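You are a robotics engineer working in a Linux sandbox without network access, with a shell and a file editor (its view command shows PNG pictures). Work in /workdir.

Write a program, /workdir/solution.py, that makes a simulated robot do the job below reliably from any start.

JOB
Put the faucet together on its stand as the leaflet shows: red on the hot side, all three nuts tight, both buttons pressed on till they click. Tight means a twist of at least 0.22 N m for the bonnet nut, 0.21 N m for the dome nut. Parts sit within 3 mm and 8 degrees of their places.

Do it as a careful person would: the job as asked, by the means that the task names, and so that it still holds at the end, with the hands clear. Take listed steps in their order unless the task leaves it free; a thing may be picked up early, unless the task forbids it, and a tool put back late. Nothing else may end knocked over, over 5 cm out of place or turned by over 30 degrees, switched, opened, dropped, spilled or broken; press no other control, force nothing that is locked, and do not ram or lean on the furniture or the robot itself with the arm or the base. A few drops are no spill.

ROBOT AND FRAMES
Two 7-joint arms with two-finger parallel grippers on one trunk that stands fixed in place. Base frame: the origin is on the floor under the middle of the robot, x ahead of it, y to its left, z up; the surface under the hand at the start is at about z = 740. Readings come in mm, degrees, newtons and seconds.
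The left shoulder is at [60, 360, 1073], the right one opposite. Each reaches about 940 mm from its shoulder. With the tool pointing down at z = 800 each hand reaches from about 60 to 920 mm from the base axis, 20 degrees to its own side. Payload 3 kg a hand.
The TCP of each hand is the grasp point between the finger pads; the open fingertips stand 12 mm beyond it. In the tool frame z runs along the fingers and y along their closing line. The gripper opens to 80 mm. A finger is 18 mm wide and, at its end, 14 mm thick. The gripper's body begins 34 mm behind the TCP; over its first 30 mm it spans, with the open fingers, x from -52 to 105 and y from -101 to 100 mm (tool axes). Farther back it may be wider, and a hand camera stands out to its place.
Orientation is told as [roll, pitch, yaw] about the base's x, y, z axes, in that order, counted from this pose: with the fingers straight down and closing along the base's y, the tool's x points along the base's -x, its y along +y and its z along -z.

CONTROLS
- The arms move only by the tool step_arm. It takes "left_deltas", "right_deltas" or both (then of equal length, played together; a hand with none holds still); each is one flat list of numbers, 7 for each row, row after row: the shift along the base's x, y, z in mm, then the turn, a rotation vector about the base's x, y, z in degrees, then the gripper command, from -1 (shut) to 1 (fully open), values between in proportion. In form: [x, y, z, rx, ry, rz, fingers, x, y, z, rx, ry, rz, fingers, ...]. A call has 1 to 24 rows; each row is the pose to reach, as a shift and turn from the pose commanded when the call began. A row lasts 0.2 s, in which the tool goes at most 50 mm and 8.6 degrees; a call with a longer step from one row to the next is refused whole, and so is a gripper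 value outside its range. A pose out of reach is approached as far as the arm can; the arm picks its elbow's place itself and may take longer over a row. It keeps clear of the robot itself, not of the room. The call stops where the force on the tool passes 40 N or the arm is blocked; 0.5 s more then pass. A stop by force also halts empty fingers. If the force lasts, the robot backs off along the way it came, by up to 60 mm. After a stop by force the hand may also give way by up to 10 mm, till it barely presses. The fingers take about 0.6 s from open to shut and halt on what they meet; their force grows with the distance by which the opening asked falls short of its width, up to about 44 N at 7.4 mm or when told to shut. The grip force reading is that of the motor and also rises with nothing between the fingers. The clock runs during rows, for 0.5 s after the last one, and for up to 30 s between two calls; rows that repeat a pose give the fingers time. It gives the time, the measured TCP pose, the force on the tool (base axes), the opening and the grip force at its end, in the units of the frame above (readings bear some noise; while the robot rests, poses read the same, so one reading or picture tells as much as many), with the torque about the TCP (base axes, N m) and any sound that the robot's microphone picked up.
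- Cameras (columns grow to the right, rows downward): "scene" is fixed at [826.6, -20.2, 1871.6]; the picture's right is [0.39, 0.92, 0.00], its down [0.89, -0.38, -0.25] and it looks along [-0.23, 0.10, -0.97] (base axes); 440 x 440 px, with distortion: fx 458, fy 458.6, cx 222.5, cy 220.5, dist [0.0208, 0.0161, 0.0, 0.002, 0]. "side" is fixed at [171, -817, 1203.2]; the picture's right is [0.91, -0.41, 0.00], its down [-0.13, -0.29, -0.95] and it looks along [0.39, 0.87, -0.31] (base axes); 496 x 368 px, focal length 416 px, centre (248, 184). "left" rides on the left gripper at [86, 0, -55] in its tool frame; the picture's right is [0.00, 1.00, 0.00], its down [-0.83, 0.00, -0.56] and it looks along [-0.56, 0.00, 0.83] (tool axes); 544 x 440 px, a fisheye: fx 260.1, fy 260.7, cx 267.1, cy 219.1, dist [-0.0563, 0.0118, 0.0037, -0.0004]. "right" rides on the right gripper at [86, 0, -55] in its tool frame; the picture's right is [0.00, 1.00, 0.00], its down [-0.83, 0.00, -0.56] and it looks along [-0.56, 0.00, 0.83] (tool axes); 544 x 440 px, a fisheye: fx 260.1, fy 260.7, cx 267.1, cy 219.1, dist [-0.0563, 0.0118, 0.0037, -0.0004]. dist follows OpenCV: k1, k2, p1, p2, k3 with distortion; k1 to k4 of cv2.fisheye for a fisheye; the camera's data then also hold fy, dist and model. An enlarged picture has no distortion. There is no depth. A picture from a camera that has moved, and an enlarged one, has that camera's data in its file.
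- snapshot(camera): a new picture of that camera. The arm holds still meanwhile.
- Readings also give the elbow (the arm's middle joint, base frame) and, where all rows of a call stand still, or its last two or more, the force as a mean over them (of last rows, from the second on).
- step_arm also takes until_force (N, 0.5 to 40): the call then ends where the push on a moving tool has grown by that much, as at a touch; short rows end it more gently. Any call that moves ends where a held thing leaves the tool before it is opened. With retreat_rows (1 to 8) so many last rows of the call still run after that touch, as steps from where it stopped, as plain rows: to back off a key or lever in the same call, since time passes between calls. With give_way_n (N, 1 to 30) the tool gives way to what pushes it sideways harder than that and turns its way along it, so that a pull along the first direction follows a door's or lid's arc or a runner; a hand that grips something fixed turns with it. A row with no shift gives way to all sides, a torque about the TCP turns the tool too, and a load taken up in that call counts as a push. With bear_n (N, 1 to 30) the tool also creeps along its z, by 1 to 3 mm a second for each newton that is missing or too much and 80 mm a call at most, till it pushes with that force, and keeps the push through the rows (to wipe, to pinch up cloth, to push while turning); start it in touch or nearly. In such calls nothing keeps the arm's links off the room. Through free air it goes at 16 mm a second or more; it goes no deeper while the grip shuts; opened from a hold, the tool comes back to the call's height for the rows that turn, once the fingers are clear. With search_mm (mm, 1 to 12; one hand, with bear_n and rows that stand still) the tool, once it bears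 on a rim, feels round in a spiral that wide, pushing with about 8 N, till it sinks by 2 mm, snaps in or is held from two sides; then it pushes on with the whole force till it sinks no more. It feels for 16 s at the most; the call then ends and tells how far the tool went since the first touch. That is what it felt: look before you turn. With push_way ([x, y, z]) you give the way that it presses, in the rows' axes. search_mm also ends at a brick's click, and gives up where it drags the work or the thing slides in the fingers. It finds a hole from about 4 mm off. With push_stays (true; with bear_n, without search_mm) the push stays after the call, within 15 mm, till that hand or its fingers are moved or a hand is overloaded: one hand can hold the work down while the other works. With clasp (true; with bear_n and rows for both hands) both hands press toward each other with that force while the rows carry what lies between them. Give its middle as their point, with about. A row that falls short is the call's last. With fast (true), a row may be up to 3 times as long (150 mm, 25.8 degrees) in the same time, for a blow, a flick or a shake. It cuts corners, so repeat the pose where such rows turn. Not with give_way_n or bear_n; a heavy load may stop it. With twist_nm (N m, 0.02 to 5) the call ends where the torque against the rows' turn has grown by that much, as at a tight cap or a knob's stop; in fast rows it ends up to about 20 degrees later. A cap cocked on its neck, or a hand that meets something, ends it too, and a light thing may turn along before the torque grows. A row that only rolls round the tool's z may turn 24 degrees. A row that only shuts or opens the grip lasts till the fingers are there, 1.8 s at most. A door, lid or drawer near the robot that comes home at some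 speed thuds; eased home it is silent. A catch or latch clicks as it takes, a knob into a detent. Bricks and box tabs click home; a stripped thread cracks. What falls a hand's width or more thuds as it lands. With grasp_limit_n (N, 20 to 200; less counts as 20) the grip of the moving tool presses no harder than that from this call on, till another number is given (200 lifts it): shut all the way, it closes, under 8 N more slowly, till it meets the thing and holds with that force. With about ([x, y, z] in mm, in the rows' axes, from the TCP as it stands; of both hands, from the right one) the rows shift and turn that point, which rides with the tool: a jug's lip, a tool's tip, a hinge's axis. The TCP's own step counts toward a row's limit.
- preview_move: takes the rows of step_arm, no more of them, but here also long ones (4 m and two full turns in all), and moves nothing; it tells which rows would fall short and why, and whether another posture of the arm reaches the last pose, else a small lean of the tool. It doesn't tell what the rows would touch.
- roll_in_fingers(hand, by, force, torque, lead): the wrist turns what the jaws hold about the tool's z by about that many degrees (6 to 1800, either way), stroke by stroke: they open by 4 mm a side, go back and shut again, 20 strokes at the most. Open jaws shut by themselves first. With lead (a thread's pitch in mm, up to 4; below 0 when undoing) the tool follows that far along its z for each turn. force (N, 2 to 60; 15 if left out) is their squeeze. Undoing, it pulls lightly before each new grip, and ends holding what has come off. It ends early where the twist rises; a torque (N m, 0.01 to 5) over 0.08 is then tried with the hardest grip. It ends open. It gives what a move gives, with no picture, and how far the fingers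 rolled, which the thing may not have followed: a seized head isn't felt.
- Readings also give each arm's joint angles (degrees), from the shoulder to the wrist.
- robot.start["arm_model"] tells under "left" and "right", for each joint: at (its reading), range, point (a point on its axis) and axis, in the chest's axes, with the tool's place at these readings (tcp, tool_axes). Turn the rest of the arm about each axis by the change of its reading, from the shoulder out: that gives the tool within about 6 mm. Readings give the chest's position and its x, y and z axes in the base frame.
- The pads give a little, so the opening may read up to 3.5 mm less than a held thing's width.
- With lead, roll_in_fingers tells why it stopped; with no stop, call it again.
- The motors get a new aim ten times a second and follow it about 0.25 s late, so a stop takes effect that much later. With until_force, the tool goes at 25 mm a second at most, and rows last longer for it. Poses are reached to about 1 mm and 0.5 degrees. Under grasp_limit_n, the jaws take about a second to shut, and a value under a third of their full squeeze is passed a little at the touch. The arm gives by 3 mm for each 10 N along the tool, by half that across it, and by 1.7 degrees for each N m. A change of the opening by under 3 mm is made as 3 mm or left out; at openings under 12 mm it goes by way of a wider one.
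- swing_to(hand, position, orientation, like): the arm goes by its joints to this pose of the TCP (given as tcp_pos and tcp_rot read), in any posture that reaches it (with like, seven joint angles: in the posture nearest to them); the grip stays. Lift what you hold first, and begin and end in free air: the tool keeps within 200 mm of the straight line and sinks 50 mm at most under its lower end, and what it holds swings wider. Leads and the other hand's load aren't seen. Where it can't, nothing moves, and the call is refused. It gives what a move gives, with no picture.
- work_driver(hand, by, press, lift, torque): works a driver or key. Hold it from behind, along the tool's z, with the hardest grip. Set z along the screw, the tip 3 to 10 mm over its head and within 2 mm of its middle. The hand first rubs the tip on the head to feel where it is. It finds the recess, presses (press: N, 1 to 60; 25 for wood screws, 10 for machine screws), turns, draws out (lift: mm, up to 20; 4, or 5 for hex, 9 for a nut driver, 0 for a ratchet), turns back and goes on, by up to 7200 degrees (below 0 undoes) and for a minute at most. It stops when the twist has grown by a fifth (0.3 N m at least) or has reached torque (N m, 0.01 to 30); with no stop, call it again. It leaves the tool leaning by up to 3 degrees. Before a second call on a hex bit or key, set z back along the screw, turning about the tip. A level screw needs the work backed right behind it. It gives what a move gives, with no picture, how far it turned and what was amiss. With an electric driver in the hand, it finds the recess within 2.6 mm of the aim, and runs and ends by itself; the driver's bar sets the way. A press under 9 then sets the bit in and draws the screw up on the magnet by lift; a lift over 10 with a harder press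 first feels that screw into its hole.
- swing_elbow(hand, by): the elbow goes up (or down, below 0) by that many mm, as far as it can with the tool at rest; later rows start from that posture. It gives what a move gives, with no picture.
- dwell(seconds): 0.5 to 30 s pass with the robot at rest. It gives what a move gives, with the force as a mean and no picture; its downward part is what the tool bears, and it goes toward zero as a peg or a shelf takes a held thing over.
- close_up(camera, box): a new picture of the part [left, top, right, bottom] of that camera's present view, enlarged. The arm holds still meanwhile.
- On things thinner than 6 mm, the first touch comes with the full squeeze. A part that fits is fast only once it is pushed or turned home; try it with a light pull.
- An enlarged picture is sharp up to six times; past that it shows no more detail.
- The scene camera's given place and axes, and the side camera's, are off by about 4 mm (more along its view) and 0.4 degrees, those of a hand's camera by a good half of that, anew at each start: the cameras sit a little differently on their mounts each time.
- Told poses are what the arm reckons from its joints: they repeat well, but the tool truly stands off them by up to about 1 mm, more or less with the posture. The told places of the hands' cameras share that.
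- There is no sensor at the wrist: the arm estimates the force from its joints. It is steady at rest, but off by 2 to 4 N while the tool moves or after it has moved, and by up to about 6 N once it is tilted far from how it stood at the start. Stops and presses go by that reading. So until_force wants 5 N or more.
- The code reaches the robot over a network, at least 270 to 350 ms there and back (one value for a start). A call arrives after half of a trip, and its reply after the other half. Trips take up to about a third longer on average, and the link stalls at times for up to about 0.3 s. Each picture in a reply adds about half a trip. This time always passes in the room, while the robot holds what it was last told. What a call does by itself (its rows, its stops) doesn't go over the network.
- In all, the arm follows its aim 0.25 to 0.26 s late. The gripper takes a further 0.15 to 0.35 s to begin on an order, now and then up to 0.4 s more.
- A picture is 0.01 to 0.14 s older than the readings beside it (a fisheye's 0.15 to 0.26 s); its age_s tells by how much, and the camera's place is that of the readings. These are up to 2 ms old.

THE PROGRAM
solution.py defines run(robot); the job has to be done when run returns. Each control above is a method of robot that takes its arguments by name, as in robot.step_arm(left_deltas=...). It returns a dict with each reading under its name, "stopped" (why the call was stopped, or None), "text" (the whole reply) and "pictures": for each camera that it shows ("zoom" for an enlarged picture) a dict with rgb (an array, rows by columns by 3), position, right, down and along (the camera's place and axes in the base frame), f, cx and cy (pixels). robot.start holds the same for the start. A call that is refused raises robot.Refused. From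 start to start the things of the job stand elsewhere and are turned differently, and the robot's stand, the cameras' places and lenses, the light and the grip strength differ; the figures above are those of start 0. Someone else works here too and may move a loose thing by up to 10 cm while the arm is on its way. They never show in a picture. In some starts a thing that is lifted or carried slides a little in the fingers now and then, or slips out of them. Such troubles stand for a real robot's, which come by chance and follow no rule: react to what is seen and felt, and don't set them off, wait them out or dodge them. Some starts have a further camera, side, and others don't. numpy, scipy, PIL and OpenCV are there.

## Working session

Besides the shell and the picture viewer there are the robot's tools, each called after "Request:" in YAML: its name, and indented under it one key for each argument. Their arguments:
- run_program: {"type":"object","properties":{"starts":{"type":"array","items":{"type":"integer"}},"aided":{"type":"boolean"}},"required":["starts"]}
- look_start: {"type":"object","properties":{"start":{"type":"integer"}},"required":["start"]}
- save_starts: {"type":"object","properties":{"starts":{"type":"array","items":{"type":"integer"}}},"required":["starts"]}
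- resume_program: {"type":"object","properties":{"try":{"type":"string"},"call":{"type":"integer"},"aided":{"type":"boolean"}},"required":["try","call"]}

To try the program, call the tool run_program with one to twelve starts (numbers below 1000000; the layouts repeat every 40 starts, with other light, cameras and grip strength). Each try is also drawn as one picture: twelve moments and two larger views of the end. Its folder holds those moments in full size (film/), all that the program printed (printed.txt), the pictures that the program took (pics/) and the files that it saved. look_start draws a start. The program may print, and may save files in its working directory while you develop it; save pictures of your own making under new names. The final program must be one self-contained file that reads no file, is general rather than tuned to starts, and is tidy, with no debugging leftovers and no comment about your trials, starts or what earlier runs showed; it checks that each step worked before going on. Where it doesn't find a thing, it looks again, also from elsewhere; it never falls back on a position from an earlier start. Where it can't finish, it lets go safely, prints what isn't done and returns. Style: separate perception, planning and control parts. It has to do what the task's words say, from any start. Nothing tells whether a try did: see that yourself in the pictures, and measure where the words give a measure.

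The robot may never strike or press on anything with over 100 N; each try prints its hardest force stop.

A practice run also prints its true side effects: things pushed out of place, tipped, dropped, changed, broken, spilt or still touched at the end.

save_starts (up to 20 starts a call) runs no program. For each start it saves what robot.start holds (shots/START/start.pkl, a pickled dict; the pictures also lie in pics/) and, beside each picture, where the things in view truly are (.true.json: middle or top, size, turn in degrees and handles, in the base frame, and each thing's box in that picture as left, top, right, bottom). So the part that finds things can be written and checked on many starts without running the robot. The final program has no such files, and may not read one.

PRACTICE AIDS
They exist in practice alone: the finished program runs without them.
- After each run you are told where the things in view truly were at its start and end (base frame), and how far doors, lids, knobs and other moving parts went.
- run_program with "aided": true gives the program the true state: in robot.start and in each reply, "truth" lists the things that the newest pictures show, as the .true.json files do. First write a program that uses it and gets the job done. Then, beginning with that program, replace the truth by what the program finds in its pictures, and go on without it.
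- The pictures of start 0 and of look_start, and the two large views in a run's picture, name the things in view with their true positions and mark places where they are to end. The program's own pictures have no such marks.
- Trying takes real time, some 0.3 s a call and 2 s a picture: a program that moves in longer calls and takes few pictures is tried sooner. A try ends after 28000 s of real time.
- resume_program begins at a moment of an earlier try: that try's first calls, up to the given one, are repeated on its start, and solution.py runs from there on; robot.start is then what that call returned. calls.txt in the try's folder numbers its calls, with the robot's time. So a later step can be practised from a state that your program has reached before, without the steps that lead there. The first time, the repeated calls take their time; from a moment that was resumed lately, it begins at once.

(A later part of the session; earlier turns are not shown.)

```bash
cd /workdir/dev; cat p6_job.py
```

```text
# ============================================================================= job

MOST_TRIES = 12
SETBACKS = Trouble, ValueError, LookupError, cv2.error      # the last three: pictures that gave nothing to go by
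HOVER = 87.0                # the height over the deck at which a held part is checked
THREAD_PITCH = 1.5
TIGHT, TWIST_NOISE = 0.22, 0.07
SEARCH = [0 * X] + [turn(Z * angle) @ X * radius for radius in (1.2, 2.4) for angle in (0, 180, 90, 270)]


def twist_reached(twists, idle):
    """The twist that a nut has had at least, from noisy readings and what is read with nothing in the fingers.

    Once the nut stands, the fingers ratchet over its flats: it is the peaks that count.
    """
    return max((np.mean(sorted(twists[-last:])[-peaks:]) - spare * TWIST_NOISE - min(idle, np.median(twists))
                for last, peaks, spare in ((3, 2, 2.2), (12, 3, 1.3), (40, 8, 0.7)) if peaks < len(twists)), default=0.0)


class Job:
    def __init__(self, robot):
        self.link = Link(robot)
        self.arms = [Arm(self.link, side) for side in ('left', 'right')]
        self.scene, self.surveys, self.clicks_before = Scene(), 0, 0
        self.lost_at = None     # where a part has left a hand
        self.planner = Planner(self.scene, {arm.side: arm.reach for arm in self.arms})

    def arm(self, side):
        return self.arms[side == 'right']

    def other(self, arm):
        return self.arms[arm is self.arms[0]]

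    # ---- looking

    def sweep(self, arm):
        """Views from above of the arm's half of the table."""
        self.other(arm).park()
        views = []
        ahead, aside = ((0, 0), (-50, 70), (20, -70))[self.surveys % 3]
        for x, y, lean in ((500, 430, 12), (740, 430, 0), (720, 140, 0), (500, 140, 12)):
            arm.travel(tool_pose((x + ahead, (y + aside) * arm.outward, 1060), lean=lean))
            views.append(arm.look(carry(arm.pose, (38, 0, 125)), 102))
        arm.camera.table_colour = np.median([view.rgb[::4, ::4] for view in views], axis=(0, 1, 2))
        return views

    def circle(self, arm, place, height, span):
        """Views of a place from up to six sides."""
        self.other(arm).park()
        views = []
        for x, y, z, yaw in ((-50, 0, 60, 0), (40, 0, 0, 0), (0, -20, 0, 90), (0, 50, 60, 90),
                             (-40, 0, 0, 175), (20, 20, 60, 175)):
            pose = tool_pose(place + (x, y * arm.outward, height + z), -yaw * arm.outward)
            if arm.reach.cost(pose) < np.inf:
                arm.travel(pose)
                views.append(arm.look(place, span))
        return views

    def calibrate(self, arm, guess):
        """Learn where the stand is for this hand, and how its camera sits."""
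        views = self.circle(arm, guess.position, 130, 125)
        slid = [slide_onto_edges(about_middle(guess, turn(Z * yaw)), views, grid(X, Y, 8, 1)) for yaw in range(-4, 5, 2)]
        stand = fit(max(slid, key=lambda thing: thing.score), views, [5, 5, 0, 0, 0, 3], reach=6, camera=arm.camera)
        log('calibrated', arm.side, stand, len(views))
        if stand.score < 0.45:
            raise Trouble('the stand was not seen clearly')
        self.scene.stand[arm.side] = stand.pose

    def survey(self):
        views = [view for arm in self.arms for view in self.sweep(arm)]
        self.surveys += 1
        if len(self.scene.stand) < 2:
            guesses = Mosaic(views).candidates(STAND, 1)
            if not guesses:
                raise Trouble('the stand was not found')
            for arm in self.arms[::-1]:
                self.calibrate(arm, guesses[0])
        self.scene.take_stock('right', views)
        if self.scene.upset and self.scene.missing():
            self.search(views)
        self.scene.expect_rod()
        log('survey; missing', [shape.name for shape in self.scene.missing()], len(self.scene.furniture))

    def search(self, views):
        """Look for missing parts from more sides: first where one was lost, later round the stand."""
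        place, arm = self.scene.stand['right'][:3, 3], self.arms[self.surveys % 2]
        if self.lost_at is not None:
            place = np.append(np.clip(self.lost_at[:2], (480, -400), (760, 400)), place[2])
            arm, self.lost_at = self.arms[int(place[1] < 0)], None
        count = len(self.scene.loose)
        self.scene.find_strays(arm.side, views + self.circle(arm, place, 190, 200))
        log('strays', *self.scene.loose[count:], *map(error, self.scene.loose[count:]))

    def locate(self, arm, thing, views):
        """Refit a lying part to close views."""
        others = self.scene.around(arm.side, thing)
        found = relocate(thing, views, others, self.scene.upset)
        (found.score > 0.45 and confirms(views[-1], found, others) > 0.3 and found.shape is thing.shape and not found.shape.tumbled_from) or log('  located', found, confirms(views[-1], found, others), error(found), show=(views[-1], [found], others))
        edges = confirms(views[-1], found, others)
        if found.score < (0.12 if edges > 0.6 else 0.3) or edges < (0.3 if found.shape.leans else 0.12):
            self.scene.loose.remove(thing)      # clear edges make up for colours, since chrome mirrors the table
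            self.scene.refuted.append(thing)
            raise Trouble(f'the {thing.shape.name} is not where it was')
        thing.shape, thing.pose = found.shape, found.pose

    def measure_load(self, arm):
        """Refit the part in the fingers."""
        held = arm.held
        if not arm.holds():
            raise Trouble(f'the {held.shape.name} has slipped out')
        if held.shape is SPOUT and abs(arm.load.pose[2, 2]) < 0.8:      # only chrome shows: it would mislead
            return
        view = arm.look(carry(arm.pose, Z * 15), 45) if held.shape is SPOUT else arm.look(held.middle, held.shape.span)
        others = self.scene.around(arm.side, held)
        found = refit_held(held, arm.pose, view, others)
        if held.shape.part is ROD:
            view = arm.look(found.position, 25)
            found = find_tip(found, arm.pose, view, others)
        log('  in hand', found, 'shift', (inverse(arm.pose) @ found.pose - arm.load.pose)[:3, 3], 'turn', np.linalg.norm(rotvec_of((inverse(held.pose) @ found.pose)[:3, :3])), error(found), show=(view, [found], others))
        arm.load = Thing(held.shape, inverse(arm.pose) @ found.pose, found.score)

    # ---- taking and setting down

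    def close_on(self, arm, thing, grasp):
        """Grip a thing, which the fingers centre and align between them."""
        arm.grip(thing, grasp.width)
        load = inverse(arm.pose) @ thing.pose
        if thing.shape.part.round:
            load = frame(rotation=turn_between(load[:3, 2], load[:3, 2] * (X + Z))) @ load
        load[1, 3] -= load[1, 3] if thing.shape.part.round else carry(load, grasp.pose[:3, 3])[1]
        arm.load = Thing(thing.shape, load)
        log('  gripped', arm.opening, arm.reading('gripper_force'))
        self.measure_load(arm)

    def pick(self, errand):
        """Take a part from where it lies; gives the arm that holds it."""
        arm, thing, grasp = self.arm(errand.side), errand.thing, errand.grasp
        planned, tool = replace(thing), thing.pose @ grasp.pose
        log('pick', thing, arm.side, 'yaw %.0f lean %.0f cost' % (heading(-tool[:3, 0]), 180 - tilt_of(tool)), errand.cost)

        def sight(views):
            views = [*views, arm.look(thing.middle, thing.shape.span)]
            self.locate(arm, thing, views)
            now = shifted(tool, thing.position - planned.position) if thing.shape.round else thing.pose @ grasp.pose
            if thing.shape is not planned.shape or not alike(now, tool, 5, 10) or arm.reach.cost(now) == np.inf:
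                raise Trouble(f'the {thing.shape.name} has moved')
            return views, now

        self.other(arm).park()
        arm.set_opening(grasp.opening)
        arm.travel(at_height(tool, travel_height(tool)))
        self.scene.review(arm.side, arm.look(thing.middle, 130))
        if thing not in self.scene.loose:
            raise Trouble(f'the {thing.shape.name} is not where it was')
        views, aim = sight([])
        drop = max(thing.skin[:, 2].max() - lowest_point(aim, grasp.opening), 0) + 6
        arm.move(shifted(aim, Z * (drop + 15)), shifted(aim, Z * drop))
        views, aim = sight(views)
        arm.move(shifted(aim, Z * drop))
        self.planner.failures.append(aim)       # till the grip has worked
        arm.feel(-Z * drop, 12, 4)
        if arm.pose[2, 3] > aim[2, 3] + 2.5:
            raise Trouble(f'the fingers met something beside the {thing.shape.name}')
        if not thing.shape.leans:
            sight(views)
        self.scene.loose.remove(thing)
        self.close_on(arm, thing, grasp)
        self.planner.failures.pop()
        way_out = self.planner.way_out(arm.side, thing)
        if way_out.any():
            arm.move(shifted(arm.aim, Z * 2), shifted(arm.aim, Z * 2 + way_out), step=8)
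        arm.move(shifted(arm.aim, Z * 30), step=15)
        if thing.shape is ROD:      # its tip shows only once it is out of the holder
            arm.rise()
            self.measure_load(arm)
        return arm

    def set_down(self, arm):
        """Put the held part on a free spot of the table."""
        self.other(arm).park()
        self.measure_load(arm)
        width = arm.opening + 2
        cost, pose = self.planner.resting_place(arm.side, arm.held, Grasp(inverse(arm.load.pose), width))
        if cost == np.inf:
            raise Trouble(f'there is no room for the {arm.load.shape.name}')
        log('set down at', pose[:3, 3])
        arm.travel(shifted(pose, Z * 60) @ inverse(arm.load.pose))
        self.measure_load(arm)
        tool = pose @ inverse(arm.load.pose)
        arm.move(shifted(tool, Z * 8), step=20)
        arm.drive(shifted(tool, -Z * 3), 6)
        part = Thing(arm.load.shape, pose)
        self.scene.loose += [part] if part.shape is ROD else at_rest(part)
        arm.open(width + 10)
        arm.move(shifted(arm.aim, Z * 60), step=20)

    def reach_for(self, taker, giver, grasp):
        """Bring a hand up to the part that the other one offers and grip it; gives the part as that hand sees it."""
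        view = taker.look(carry(giver.held.pose, (-20, 0, 30)), 75)
        part = find_offered(giver.held, giver.hand, view)
        log('  offered', part, (inverse(giver.held.pose) @ part.pose)[:3, 3], error(part), show=(view, [part], [giver.hand]))
        taker.move(part.pose @ grasp.pose @ frame(-Z * 35))
        views = [view, taker.look(carry(part.pose, (-20, 0, 30)), 70)]
        part = fit(part, views, [2, 2, 2, 2, 2, 2], [giver.hand], 4)
        log('  offered', part, (inverse(giver.held.pose) @ part.pose)[:3, 3], error(part), show=(views[-1], [part], [giver.hand]))
        if part.score < 0.3 or not giver.holds():
            raise Trouble(f'the {part.shape.name} was not seen in the other hand')
        tool = part.pose @ grasp.pose
        taker.move(tool @ frame(-Z * 30), tool, step=10)
        taker.grip(part, grasp.width)
        taker.load = Thing(part.shape, inverse(taker.pose) @ part.pose)
        return part

    def hand_over(self, giver):
        """Pass the spout, held by its tube, to the other hand, which takes it by the hub; gives that arm."""
        taker, grasp = self.other(giver), plain_grasps(SPOUT)[0]
        cost, pose = self.planner.meeting(giver.side, Grasp(inverse(giver.load.pose), giver.opening))
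        if cost == np.inf:
            raise Trouble('the hands can not meet')
        giver.travel(pose @ inverse(giver.load.pose))
        self.measure_load(giver)
        standoff = pose @ grasp.pose @ frame(-Z * 90)
        taker.set_opening(grasp.opening + 8)
        taker.travel(standoff)
        try:
            spout = self.reach_for(taker, giver, grasp)
        except Trouble:
            taker.open(80)
            taker.move(standoff, step=20)
            raise
        giver.open(giver.opening + 14)
        giver.move(giver.aim @ frame(-Z * 70), step=20)
        self.close_on(taker, spout, grasp)
        giver.park()
        return taker

    def make_room(self):
        """Shift the parts that the growing faucet would keep the hands from."""
        things = self.planner.shut_in()
        log('shut in', *things)
        for _ in range(8):
            errand = self.planner.shifting([thing for thing in things if thing in self.scene.loose])
            if errand is None:
                return
            self.set_down(self.pick(errand))

    def fetch(self, step):
        """Take a step's part so that it can be put in its place; gives the arm that holds it."""
        for _ in range(8):
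            if not self.scene.lying(step.shape):
                self.survey()
            errand = self.planner.fetching(step)
            if errand:
                arm = self.pick(errand)
                return self.hand_over(arm) if step.shape is SPOUT else arm
            errand = self.planner.shifting(self.scene.lying(step.shape))
            if errand is None:
                break
            self.set_down(self.pick(errand))
        for thing in self.scene.lying(step.shape):      # it may have been mistaken: look anew
            self.scene.loose.remove(thing)
            self.scene.refuted.append(thing)
        raise Trouble(f'no hand can take the {step.shape.name}')

    # ---- putting on

    def height(self, arm):
        """Of the held part's foot over the deck."""
        return arm.held.position[2] - self.scene.stand[arm.side][2, 3]

    def tool_for(self, arm, goal, height):
        """The tool's pose that holds the part over its goal, with its foot at a height over the deck."""
        return at_height(goal, self.scene.stand[arm.side][2, 3] + height) @ inverse(arm.load.pose)

    def align(self, arm, goal, height):
        tool = self.tool_for(arm, goal, height)
        for _ in range(5):
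            arm.move(shifted(tool, Z * 4), step=12)
            arm.move(tool, step=4)
            if apart(arm.held.pose, goal) < 0.35:
                break
        log('  aligned', _, (arm.pose - tool)[:3, 3], rotvec_of((inverse(goal) @ arm.held.pose)[:3, :3]))

    def sink(self, arm, goal, height, force):
        """Push the held part down to a height, as far as a force takes it; tells the height that it got to."""
        return height + arm.drive(self.tool_for(arm, goal, height), force)

    def hover(self, arm, step):
        """Carry the held part over its place and check it there; gives its goal."""
        cost, goal = self.planner.goal(arm.side, step, Grasp(inverse(arm.load.pose), arm.opening))
        if cost == np.inf:
            raise Trouble(f'the {step.shape.name} is held so that it can not be put on')
        tool = self.tool_for(arm, goal, HOVER)
        if apart(arm.aim, tool) < 10:
            arm.move(at_height(arm.aim, tool[2, 3]), tool, step=15)
        else:
            arm.travel(tool)
        self.measure_load(arm)
        if step.shape in (GASKET, PLATE) and abs(inverse(arm.load.pose)[1, 3]) > 8:
            raise Trouble(f'the {step.shape.name} is held off its middle')
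        return goal

    def insert(self, arm, step):
        """Lower the held part into its place, feeling round for the way in; tells the height that it got to."""
        for offset in SEARCH:
            goal = shifted(self.hover(arm, step), offset)
            self.align(arm, goal, step.entry + 1.5)
            depth = max(step.caught - 3, step.release)
            height = self.sink(arm, goal, depth, LIGHT_PUSH)
            if step.caught < height < step.entry - 4:
                height = self.sink(arm, goal, depth, 2 * LIGHT_PUSH)
            log('  sank to', height, offset)
            if height < step.caught:
                return self.sink(arm, goal, step.release, step.force)
        raise Trouble(f'{step.title} does not go in')

    def put_on(self, arm, step):
        """Bring the held part to its place and let go of it there; tells how high its foot may still be."""
        place = self.scene.stand[arm.side] @ step.part.pose
        try:
            height = self.insert(arm, step)
        except Trouble:
            if arm.holds() or apart(arm.held.pose, place) > 10:
                raise
            height = HOVER      # it has slipped out right over its place, and may have fallen into it
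        log('  released at', height, 'clicks', self.link.clicks)
        self.scene.built.append(step.part)
        arm.open(arm.opening + 9)
        arm.rise()
        return height

    def approach(self, plan, opening, purpose):
        """Bring the hand of a plan (cost, side, pose) over its pose; gives that arm and the pose."""
        if plan[0] == np.inf:
            raise Trouble(f'there is no room to {purpose}')
        arm, tool = self.arm(plan[1]), plan[2]
        self.other(arm).park()
        arm.set_opening(opening)
        arm.travel(shifted(tool, Z * 75))
        return arm, tool

    def ease_down(self, step):
        """Work the gasket down from the valves' tops, keeping it level, or it jams; tells the height that it got to.

        Flat fingertips push it till the post stops the hand; a leaning grip takes it on from there.
        """
        width, start, end = GRIPS[GASKET][1], VALVE_TOP - 4.5, 10.5
        tools = [tool_pose((2.5, 0, start + step.top + FINGERTIP), yaw) for yaw in (0, 180)]
        arm, tool = self.approach(self.planner.at_the_post(tools, 40), 40, f'push {step.title} down')
        arm.move(shifted(tool, Z * 10), step=15)
        short = arm.drive(tool, FIRM_PUSH - 4)
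        for radius in (2, 3.5, 5):
            if short > 2:       # it is caught on a valve's rim
                short = arm.wiggle(tool, radius)
        start += short
        log('  pushed to', start, arm.side, check(self, step))
        arm.rise()
        tools = [tool_pose((3.5, 5 * way, end + 10.5), 90 * way, 37) for way in (1, -1)]
        arm, tool = self.approach(self.planner.at_the_post(tools, width + 10), width + 10, f'grip {step.title}')
        arm.move(shifted(tool, Z * (start - end + 5)), step=12)
        arm.move(shifted(tool, Z * (start - end)), step=4)
        arm.grip(step.part, width)
        end += arm.drive(tool, FIRM_PUSH)
        log('  eased to', end, arm.side, check(self, step))
        arm.open(width + 10)
        arm.rise()
        return end

    def press(self, step, height, force, nudge=0.0):
        """Press with the fingertips on a part whose foot is below a height; tells how far it is from home."""
        arm, tool = self.approach(self.planner.pressing(step, nudge), step.straddle, f'press {step.title}')
        arm.move(shifted(tool, Z * (height - step.place[2] + 8)), step=15)
        proud = arm.drive(shifted(tool, -Z * 4), force) - 4
        arm.rise()
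        log('  pressed', step.title, arm.side, proud, 'clicks', self.link.clicks, check(self, step))
        self.check_entered(arm, step, proud)
        return proud

    def check_entered(self, arm, step, proud):
        """Make sure that a part which was felt so far above its place is there and has found its way in."""
        spot = self.scene.stand[arm.side] @ frame((*step.place[:2], step.top))
        absent = proud < -HOME or step.shape is SEAT and not shows_seat(arm.look(spot[:3, 3], 20), spot)
        if absent or proud > step.leeway:
            self.scene.built.pop()
            if step.shape.round and not absent:
                self.take_back(step, proud)
            raise Trouble(f'{step.title} is not in its place')

    def take_back(self, step, proud):
        """Grip a part that is stuck so far above its place, so that it can be set down and fetched anew."""
        grasp = plain_grasps(step.shape)[0]
        foot = max(step.top + proud - min(step.top - step.place[2], step.shape.height), step.release)
        arm, tool = self.approach(self.planner.holding(step, foot), grasp.opening, f'take back {step.title}')
        arm.feel((tool - arm.aim)[:3, 3], 12, 4)
        arm.grip(step.part, grasp.width)
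        arm.load = Thing(step.shape, inverse(grasp.pose))

    def screw(self, step, proud):
        """Turn a nut down from so far above its place, a quarter turn at a time; tells the twist that it took."""
        width, thread = GRIPS[step.shape][1], proud * 360 / THREAD_PITCH
        arm, home = self.approach(self.planner.holding(step, step.place[2]), width + 9, f'turn {step.title}')
        twists, reached = [], 0.0

        def at(turned, angle):
            left = max(thread - turned - angle, 0) * THREAD_PITCH / 360
            return shifted(home, Z * left) @ frame(rotation=turn(Z * (angle - 45)))

        def stroke(turned, stride):
            for angle in np.arange(stride, 91, stride):
                arm.follow([at(turned, angle - back) for back in np.arange(stride - 7.5, -1, -7.5)])
                yield arm.twist()

        arm.move(shifted(at(0, 45), Z * 50))
        if arm.feel(-Z * 50, 12, 4):
            raise Trouble(f'the fingers met something beside {step.title}')
        arm.follow([at(0, angle) for angle in (22.5, 0)], fast=True)
        idle = np.mean(list(stroke(0, 7.5)))
        for turned in range(0, int(thread) + 630, 90):
            arm.follow([at(turned, angle) for angle in (67.5, 45, 22.5, 0)], fast=True)
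            arm.settle()
            arm.grip(step.part, width)
            for twist in stroke(turned, 7.5 if turned > thread - 330 else 90):
                twists.append(twist)
                reached = max(reached, twist_reached(twists[:-2], idle))    # two more steps for good measure
                if reached > TIGHT:
                    break
            arm.open(width + 9)
            if reached > TIGHT:
                break
        log('  tight', turned, 'of', thread, np.array(twists[-12:]), 'idle', idle, np.median(twists), reached)
        arm.move(at(turned, 45))
        arm.rise()
        return reached

    # ---- the whole job

    def carry_out(self, step):
        """Do a step, or what is left of it, and check it."""
        height = step.entry
        if len(self.scene.built) == STEPS.index(step):
            if step.shape in (CARTRIDGES['red'], SPOUT):
                self.make_room()
            self.clicks_before = self.link.clicks
            height = self.put_on(self.fetch(step), step)
            if step.shape is GASKET:
                height = self.ease_down(step)
        unclicked = step.clicks and self.link.clicks == self.clicks_before
        proud = self.press(step, height, FIRM_PUSH if step.shape is GASKET or unclicked else LIGHT_PUSH)
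        if step.screwed:
            twist = self.screw(step, proud)
            if twist < TIGHT / 2:
                raise Trouble(f'{step.title} does not get tight')
            if twist < TIGHT:
                print(f'Not sure that {step.title} is tight: the fingers slip at {twist:.2f} N m or a little more.')
            proud = self.press(step, height, LIGHT_PUSH)
        for nudge in (-7, 0, 7, 0):
            if proud > HOME / 2 and step.shape is not SEAT:
                proud = self.press(step, height, FIRM_PUSH, nudge)
        if proud > HOME:
            raise Trouble(f'{step.title} is not home')
        if step.clicks and self.link.clicks == self.clicks_before:
            raise Trouble(f'{step.title} has not clicked')

    def free_hands(self):
        """Set down what the hands hold and take them up into free air."""
        for arm in self.arms:
            if arm.load is not None and not arm.holds():
                arm.load, self.lost_at = None, arm.held.middle
            if arm.load is None and arm.opening < 75:
                arm.open(arm.opening + 5)
            arm.rise()
        for arm in self.arms:
            if arm.load is not None:
                self.set_down(arm)

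    def attempt(self, action, *arguments):
        """Try an action till it works, freeing the hands and looking for lost parts after each trouble."""
        for tries in range(MOST_TRIES):
            try:
                if tries:
                    self.free_hands()
                    if self.scene.stand and self.scene.missing():
                        self.survey()
                return action(*arguments)
            except SETBACKS as trouble:
                print(f'Trouble: {trouble}.')
                log('TROUBLE', check(self, None), '' if isinstance(trouble, Trouble) else 'BUG ' + __import__('traceback').format_exc())
        raise Trouble(f'{MOST_TRIES} tries were not enough')

    def assemble(self):
        """Tells which steps are left undone."""
        done = 0
        try:
            self.attempt(self.survey)
            for step in STEPS:
                self.attempt(self.carry_out, step)
                done += 1
                save(self, 'step%d' % done)
        except Trouble as trouble:
            print(f'Giving up: {trouble}.')
        return STEPS[done:]

    def withdraw(self):
        self.free_hands()
        for arm in self.arms:
            arm.park()


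def run(robot):
    job = Job(robot)
    undone = job.assemble()
    try:
        job.attempt(job.withdraw)
    except Trouble:
        print('The hands are not clear.')
    print('Not done: ' + ', '.join(step.title for step in undone) if undone else 'The faucet is put together.')
```

```bash
cd /workdir/dev; cat p3_perception.py | head -420
```

```text
# ====================================================================== perception

LEAN_MARGIN = 0.04, 0.12
EDGE_CONTRAST = 1.6     # grey levels a pixel: weaker slopes are grain


class Camera:
    """What has been learned about a hand's camera."""

    def __init__(self):
        self.mount = frame()                        # its true place in the frame that it is told to have
        self.table_colour = np.full(3, 128.0)


def pose_of_picture(picture):
    return frame(picture['position'], np.stack([picture[key] for key in ('right', 'down', 'along')], 1))


class View:
    """An enlarged picture (so without distortion), with the hand that took it."""

    def __init__(self, picture, camera, hand=None):
        self.rgb = picture['rgb'].astype(np.float32)
        self.told = pose_of_picture(picture)
        self.focal, self.centre = picture['f'], np.array([picture['cx'], picture['cy']])
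        self.camera, self.hand = camera, hand
        self.size = np.array(self.rgb.shape[1::-1])

    @property
    def pose(self):
        return self.told @ self.camera.mount

    @property
    def eye(self):
        return self.pose[:3, 3]

    @cached_property
    def smooth(self):
        return cv2.GaussianBlur(self.rgb, (0, 0), 0.9)

    @cached_property
    def slopes(self):
        soft = cv2.GaussianBlur(self.rgb, (0, 0), 1.5)
        return [cv2.Sobel(soft, -1, dx, 1 - dx, scale=1 / 8) for dx in (1, 0)]

    @property
    def glints(self):
        """How much each pixel belongs to something thin that is brighter than what lies on both its sides."""
        scale = (self.eye[2] - TABLE_Z) / max(-self.pose[2, 2], 0.5) / self.focal
        element = np.ones([2 * int(6 / scale) + 1] * 2, np.uint8)
        return ramp(cv2.morphologyEx(np.log(self.smooth[..., 0] + 8), cv2.MORPH_TOPHAT, element), 0.05, 0.25)

    @cached_property
    def colours(self):
        """How much each pixel is of each colour, judged against the green table."""
        r, g, b = np.log((cv2.GaussianBlur(self.rgb, (0, 0), 1.2) + 8) / (self.camera.table_colour + 8)).T
        warm, cool, light = (r - g).T, (b - g).T, np.maximum(np.maximum(r, g), b).T
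        red = ramp(warm + 0.8 * np.minimum(cool, 0), 0.3, 0.55)
        blue = ramp(cool - warm, 0.25, 0.5)
        brass = ramp(-cool, 0.17, 0.33) * (1 - red)
        black = ramp(-light, 0.7, 1.0) * (1 - brass) * (1 - red) * (1 - blue)
        plain = np.clip(1 - red - blue - brass - black, 0, 1)
        grey = ramp(warm + 0.3 * cool, 0.0, 0.13) * plain
        maps = dict(red=red, blue=blue, brass=brass, black=black,
                    pale=np.maximum(grey, ramp(light, 0.15, 0.5) * plain),
                    white=grey * ramp(light, -0.1, 0.15), dark=grey * ramp(-light, -0.15, 0.1) + black,
                    green=plain - grey, glinting=self.glints * (1 - brass))
        return {name: np.ascontiguousarray(value, np.float32) for name, value in maps.items()}

    def project(self, points):
        """The pixels of points of the base frame, and the size of a pixel there."""
        local = carry(inverse(self.pose), points)
        depth = np.maximum(local[..., 2:], 1e-3)
        return self.centre + self.focal * local[..., :2] / depth, depth[..., 0] / self.focal

    def margin(self, pixels):
        return np.minimum(pixels, self.size - 1 - pixels).min(-1)

    def shows(self, point, margin=10):
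        return self.margin(self.project(point)[0]) > margin

    def hidden(self, points, screens, owner=None):
        """Which of the points lie behind one of the screens, the thing that they belong to, or the hand."""
        steps = np.geomspace(0.8, 130, 36)[None, :, None]
        rays = points[:, None] + steps * unit(self.eye - points)[:, None]
        blocked = np.zeros(len(points), bool)
        for thing in screens:
            blocked |= (thing.distance(rays) < 0.05 * steps[..., 0] - 0.5).any(1)
        if owner is not None:
            blocked |= (owner.distance(rays) < -0.25).any(1)
        if self.hand is not None:
            lengths = np.minimum(np.arange(50, 140, 2.5), np.linalg.norm(points - self.eye, axis=1)[:, None] - 0.8)
            local = carry(inverse(self.hand.pose), self.eye + lengths[..., None] * unit(points - self.eye)[:, None])
            blocked |= np.min([solid.distance(local) for solid in self.hand.shape.solids[:7]], axis=(0, 2)) < 0.5
        return blocked

    def hull(self, points):
        """The outline in the picture of a convex body's points, and the size of a pixel there."""
        pixels, scale = self.project(points)
        ahead = scale * self.focal > 20
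        return (cv2.convexHull(pixels[ahead].astype(np.int32)), np.median(scale[ahead])) if ahead.any() else ([], 0)

    def ignoring(self, things):
        """This view with no colours on known things, but for the flat tops on which a part may lie."""
        keep = np.ones(self.rgb.shape[:2], np.uint8)
        bodies = [(carry(thing.pose, solid.skin(2 * thing.shape.spacing)), carry(thing.pose, solid.top))
                  for thing in things for solid in thing.shape.solids]
        for body, top in sorted(bodies, key=lambda pair: pair[0][:, 2].max()):
            outline, scale = self.hull(body)
            if len(outline):
                cv2.fillConvexPoly(keep, outline, 0)
                cv2.polylines(keep, [outline], True, 0, int(np.ceil(3 / scale)))
            outline, _ = self.hull(top)
            if len(outline):
                cv2.fillConvexPoly(keep, outline, 1)
        view = copy(self)
        view.colours = {name: value * keep for name, value in self.colours.items()}
        return view


def sample(image, pixels):
    pixels = np.clip(pixels, -1e4, 1e4).astype(np.float32)
    return cv2.remap(image, pixels[..., 0], pixels[..., 1], cv2.INTER_LINEAR, borderMode=cv2.BORDER_REPLICATE)


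class Trace:
    """The visible edges of a thing, as they should lie in one view."""

    def __init__(self, view, thing, screens=()):
        self.view = view
        points, tangents = thing.shape.outline(carry(inverse(thing.pose), view.eye))
        seen = view.margin(view.project(carry(thing.pose, points))[0]) > 4
        seen[seen] = ~view.hidden(carry(thing.pose, points[seen]), screens, thing)
        self.own, self.tangents = points[seen], tangents[seen]
        self.place(thing.pose)

    def place(self, pose):
        self.points = carry(pose, self.own)
        self.pixels, self.scale = self.view.project(self.points)
        self.along = unit(self.view.project(self.points + 0.1 * self.tangents @ pose[:3, :3].T)[0] - self.pixels)
        self.normals = np.stack([-self.along[:, 1], self.along[:, 0]], 1)
        # How far each edge moves across itself in the picture (in mm at its depth) as its point moves.
        camera = self.view.pose[:3, :3]
        slant = np.sum(self.normals * (self.pixels - self.view.centre), 1) / self.view.focal
        self.pull = np.column_stack([self.normals, -slant]) @ camera.T

    def measure(self, reach):
        """How far (mm) across each edge the picture's own edge lies, and whether there is one."""
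        span = max(2.0, reach / np.median(self.scale))
        steps = np.arange(-np.ceil(span) - 1.5, np.ceil(span) + 1.6, 0.5)
        across = self.pixels[:, None] + self.normals[:, None] * steps[None, :, None]
        profile = sum(sample(self.view.smooth, across + k * self.along[:, None]) for k in (-2, -1, 0, 1, 2)) / 5
        slope = np.linalg.norm(profile[:, 2:] - profile[:, :-2], axis=2) / np.sqrt(3)
        before, middle, after = slope[:, :-2], slope[:, 1:-1], slope[:, 2:]
        steps = steps[2:-2]
        peaks = np.sqrt(middle) * (middle >= np.maximum(before, after)) * np.exp(-0.5 * (steps / span) ** 2)
        pick = np.arange(len(peaks)), peaks.argmax(1)
        bend = np.minimum(before[pick] - 2 * middle[pick] + after[pick], -1e-6)
        offset = steps[pick[1]] + 0.25 * (before[pick] - after[pick]) / bend
        return offset * self.scale, (peaks[pick] > 0) & (middle[pick] > EDGE_CONTRAST)

    def agreement(self):
        """For each point, how well an edge of the picture lies on it: 0 to 1."""
        offset, found = self.measure(0.8)
        return found * np.exp(-0.5 * (offset / np.maximum(0.35, 0.6 * self.scale)) ** 2)

    def support(self, shifts):
        """The summed strength of the picture's edges under the trace, for each shift of the thing."""
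        pixels = self.view.project(self.points + shifts[:, None])[0]
        slope = sum(sample(image, pixels) * self.normals[:, k, None] for k, image in enumerate(self.view.slopes))
        return np.tanh(np.linalg.norm(slope, axis=2) / 8).sum(1)


def traces_of(thing, views, screens=()):
    return [trace for trace in (Trace(view, thing, screens) for view in views) if len(trace.own) >= 8]


def small_move(change):
    return frame(change[:3], turn(change[3:]))


def levers(pull, arms, axes):
    return np.hstack([pull @ axes, np.radians(np.cross(arms, pull)) @ axes])


def fit(thing, views, slack, screens=(), reach=2.5, pivot=None, camera=None):
    """The thing moved till its edges lie on the pictures' edges; its score tells how well they do.

    slack is how far it may plausibly be off: three shifts and three turns in the pivot's frame.
    Given a camera (the one that took the views), its mount is fitted along with the thing.
    """
    slack = np.maximum(np.concatenate([slack, [2.5, 2.5, 2.5, 0.3, 0.3, 0.3] if camera else []]), 1e-3)
    change, result = np.zeros(len(slack)), Thing(thing.shape, thing.pose)
    pivot = frame(thing.position) if pivot is None else pivot
    traces = traces_of(result, views, screens)
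    for round_, now in enumerate(np.geomspace(reach, 0.5, 8)):
        if round_ == 4:
            traces = traces_of(result, views, screens)
        if not traces:
            return result
        rows, misses, weights, tolerances = [], [], [], []
        for trace in traces:
            offset, found = trace.measure(now)
            row = levers(trace.pull, trace.points - pivot[:3, 3], pivot[:3, :3])
            if camera:
                row = np.hstack([row, -levers(trace.pull, trace.points - trace.view.eye, trace.view.pose[:3, :3])])
            rows.append(row)
            misses.append(offset)
            weights.append(found * min(1.0, 30 / len(offset)) / (0.06 + 0.3 * trace.scale) ** 2)
            tolerances.append(np.maximum(now / 3, 0.4 * trace.scale))
        rows, misses, weights, tolerances = map(np.concatenate, (rows, misses, weights, tolerances))
        step = np.zeros(len(slack))
        for _ in range(6):
            trust = weights / (1 + ((misses - rows @ step) / tolerances) ** 2)
            step = np.linalg.solve(rows.T @ (rows * trust[:, None]) + np.diag(slack ** -2.0),
                                   rows.T @ (trust * misses) - change / slack ** 2)
        change += step
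        result.pose = pivot @ small_move(change[:6]) @ inverse(pivot) @ thing.pose
        if camera:
            camera.mount = small_move(change[6:])
        for trace in traces:
            trace.place(result.pose)
    agreement = np.concatenate([trace.agreement() for trace in traces])
    result.score = agreement.sum() / max(len(agreement), 30)
    return result


def confirms(view, thing, screens=()):
    """The share of a thing's edges that a view bears out; 1 if it shows too few of them to tell."""
    trace = Trace(view, thing, screens)
    return trace.agreement().mean() if len(trace.own) >= 25 else 1.0


def slide_onto_edges(thing, views, shifts, screens=()):
    """The thing at that one of the shifts where the most edges lie under its own."""
    traces = traces_of(thing, views, screens)
    if not traces:
        return Thing(thing.shape, thing.pose)
    support = sum(trace.support(shifts) for trace in traces) / max(30, sum(len(trace.own) for trace in traces))
    return Thing(thing.shape, shifted(thing.pose, shifts[support.argmax()]), support.max())


def grid(first, second, span, spacing):
    """Shifts that fill a square along two directions."""
    ticks = np.arange(-span, span + 1e-6, spacing)
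    return (ticks[:, None, None] * first + ticks[None, :, None] * second).reshape(-1, 3)


def paint_score(thing, views, screens=()):
    """How well the colours in the views suit the thing: about 1 at best."""
    total = 0.0
    for colour, weight, points in thing.shape.paint:
        points = carry(thing.pose, points[::len(points) // 80 + 1])
        values = [np.zeros(0)]
        for view in views:
            pixels = view.project(points)[0]
            seen = (view.margin(pixels) > 1) & ~view.hidden(points, screens)
            values.append(sample(view.colours[colour], pixels[None])[0][seen])
        values = np.concatenate(values)
        total += weight * (values.mean() if len(values) else 0.0)
    return total


def centred(shape, pose):
    """The pose, shifted so that the shape's middle lies over the origin."""
    return shifted(pose, -carry(pose, shape.middle) * (X + Y))


class Mosaic:
    """The views' colours, laid out on level planes as if seen from straight above."""

    low, high, spacing = np.array([180.0, -760.0]), np.array([1060.0, 760.0]), 2.5

    def __init__(self, views):
        self.views = views
        ticks = [np.arange(a, b, self.spacing) for a, b in zip(self.low, self.high)]
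        self.cells = np.stack(np.meshgrid(*ticks, [0.0], indexing='ij'), -1)[:, :, 0]
        self.planes = {}

    def layer(self, colour, z):
        z = 8 * round(z / 8)
        if z not in self.planes:
            cells, looks = self.cells + Z * z, []
            for view in self.views:
                pixels = view.project(cells)[0].astype(np.float32)
                weight = ramp(view.margin(pixels), 0, 15) * unit(view.eye - cells)[..., 2] ** 10
                looks.append((view, pixels, weight.astype(np.float32)))
            self.planes[z] = looks
        looks = self.planes[z]
        return sum(sample(view.colours[colour], pixels) * weight for view, pixels, weight in looks) / \
            np.maximum(sum(weight for _, _, weight in looks), 1e-6)

    @cached_property
    def table(self):
        """The cells that lie well inside the table's edges."""
        green = cv2.morphologyEx((self.layer('green', TABLE_Z) > 0.4).astype(np.uint8), cv2.MORPH_OPEN, np.ones((9, 9)))
        if not green.any():
            return green == 0
        return cv2.erode(cv2.fillConvexPoly(green, cv2.convexHull(cv2.findNonZero(green)), 1), np.ones((21, 21))) > 0

    def covers(self, thing):
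        """Whether a thing is over the table."""
        cell = np.rint((thing.middle[:2] - self.low) / self.spacing).astype(int)
        return np.all((0 <= cell) & (cell < self.table.shape)) and self.table[tuple(cell)]

    def candidates(self, shape, count, known=(), floor=TABLE_Z, leeway=np.inf):
        """The poses on a level floor, clear of known things, at which the colours suit the shape best.

        They lie within a leeway of a known thing that reaches up to that floor.
        """
        best = np.full(self.cells.shape[:2], -np.inf)
        chosen, poses = np.zeros(best.shape, int), []
        height = carry(shape.rests[0], shape.middle)[2]
        layers = {colour: self.layer(colour, floor + height) for colour in {entry[0] for entry in shape.paint}}
        for rest in shape.rests:
            for yaw in [0] if shape.round else np.arange(-shape.period / 2, shape.period / 2, 5):
                pose = frame(rotation=turn(Z * yaw)) @ centred(shape, rest)
                score = sum(cv2.filter2D(layer, -1, self.kernel(shape, pose, colour), borderType=cv2.BORDER_CONSTANT)
                            for colour, layer in layers.items())
                chosen[score > best] = len(poses)
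                best = np.maximum(best, score)
                poses.append(pose)
        best[~self.table] = -np.inf
        best[cv2.distanceTransform(1 - self.footprints(known, floor - 3), cv2.DIST_L2, 3) > leeway / self.spacing] = -np.inf
        best -= 0.5 * self.footprints(known, floor)
        found = []
        for _ in range(count):
            cell = np.unravel_index(best.argmax(), best.shape)
            if best[cell] < 0.15:
                break
            found.append(Thing(shape, shifted(poses[chosen[cell]], self.cells[cell] + Z * floor), best[cell]))
            best[np.linalg.norm(self.cells - self.cells[cell], axis=2) < min(shape.span - 10, 30)] = -np.inf
        return found

    def footprints(self, things, floor):
        """The cells over which one of the things stands higher than a floor."""
        taken = np.zeros(self.cells.shape[:2], np.uint8)
        for thing in things:
            for solid in thing.shape.solids:
                skin = carry(thing.pose, solid.skin(thing.shape.spacing))
                cells = np.rint((skin[skin[:, 2] > floor + 1, :2] - self.low) / self.spacing).astype(np.int32)
                if len(cells):
                    cv2.fillConvexPoly(taken, cv2.convexHull(cells[:, ::-1].copy()), 1)
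        return taken

    def kernel(self, shape, pose, colour):
        entries = [(weight, np.rint(carry(pose, points)[:, :2] / self.spacing).astype(int))
                   for name, weight, points in shape.paint if name == colour]
        half = np.max([np.abs(cells).max(0) for _, cells in entries], axis=0)
        kernel = np.zeros(2 * half + 1, np.float32)
        for weight, cells in entries:
            np.add.at(kernel, tuple((cells + half).T), weight / len(cells))
        return kernel


def facing(views, thing, count=3):
    """Those of the views that show a thing best."""
    shown = [view for view in views if view.shows(thing.middle)]
    return sorted(shown, key=lambda view: np.linalg.norm(view.eye - thing.middle))[:count]


def about_middle(thing, rotation):
    middle = thing.middle
    return Thing(thing.shape, frame(middle) @ frame(rotation=rotation) @ frame(-middle) @ thing.pose)


def rested(thing):
    """A thing raised or lowered till it touches the table."""
    return Thing(thing.shape, shifted(thing.pose, Z * (TABLE_Z - thing.skin[:, 2].min())))


def laid(shape, place, yaw=0.0):
    """A shape lying on the table with its middle over a place."""
    return Thing(shape, frame((*place[:2], TABLE_Z), turn(Z * yaw)) @ centred(shape, shape.rests[0]))


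def at_rest(thing):
    """How a thing will lie once it is let go on the table: a list of one, or of none if that can't be told."""
    part, tilt = thing.shape.part, tilt_of(thing.pose)
    if part.round:
        forms = (part, ON_ITS_SIDE[part], part if part in EITHER_WAY_UP else UPSIDE_DOWN.get(part))
        form = forms[round(tilt / 90)]
        known = form in looks_of(part) and abs(wrap(tilt, 90)) < 18
        return [laid(form, carry(thing.pose, form.middle * Z), heading(thing.pose[:, 2]) + 90)] if known else []
    ups = [thing.pose[:3, :3] @ rest[2, :3] for rest in part.rests]
    return [rested(about_middle(thing, turn_between(up, Z))) for up in ups if up[2] > 0.95]


def variants(guess):
    """The turns and leans that the colours alone can't tell from a guess."""
    shape = guess.shape
    if shape.round:
        return [about_middle(guess, turn(Z * shape.period * k / 3)) for k in range(3 if shape.period else 1)]
    yaws = (0, -3, 3) if shape is SPOUT or shape.period < 360 else (0, -3, 3, 180, 177, 183)
    if shape.part.round and not shape.leans:
        yaws = range(0, 360, 12)
    things = [about_middle(guess, turn(Z * yaw)) for yaw in yaws]
    if shape is PLATE:
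        leans = [X * a for a in (-8, 8)] + [Y * a for a in (-20, -10, 10, 20)]
        things += [rested(about_middle(thing, turn(thing.pose[:3, :3] @ lean))) for thing in things for lean in leans]
    if shape.part is ROD:
        things = [Thing(shape, thing.pose @ frame(Z * along)) for thing in things for along in range(-24, 25, 8)]
    if shape is SPOUT:
        things += [rested(about_middle(thing, turn(np.cross(thing.pose[:3, 0], Z) * a)))
                   for thing in things for a in (-9, 9)]
    return things


def refit(thing, views, screens=(), reach=2.5):
    """A lying thing fitted to the views; its score is the product of its edges' and its colours'.

    A long one counts as lying flat unless it clearly leans: chrome looks thinner than it is, and so farther.
    """
    shape = thing.shape
    close = sum(np.linalg.norm(view.eye - thing.middle) < 250 for view in views)
    level = [4, 4, 1.0 * (close > 1 and shape is not SPOUT), 0, 0, 6 if shape.period else 0]
    fits = [fit(flat, views, level, screens, reach) for flat in (at_rest(thing) if shape.leans else [thing])]
    if shape.leans:
        leaning = fit(thing, views, [4, 4, 3, 5, 5, 6], screens, reach)
        if leaning.skin[:, 2].min() < TABLE_Z - 1.5:
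```

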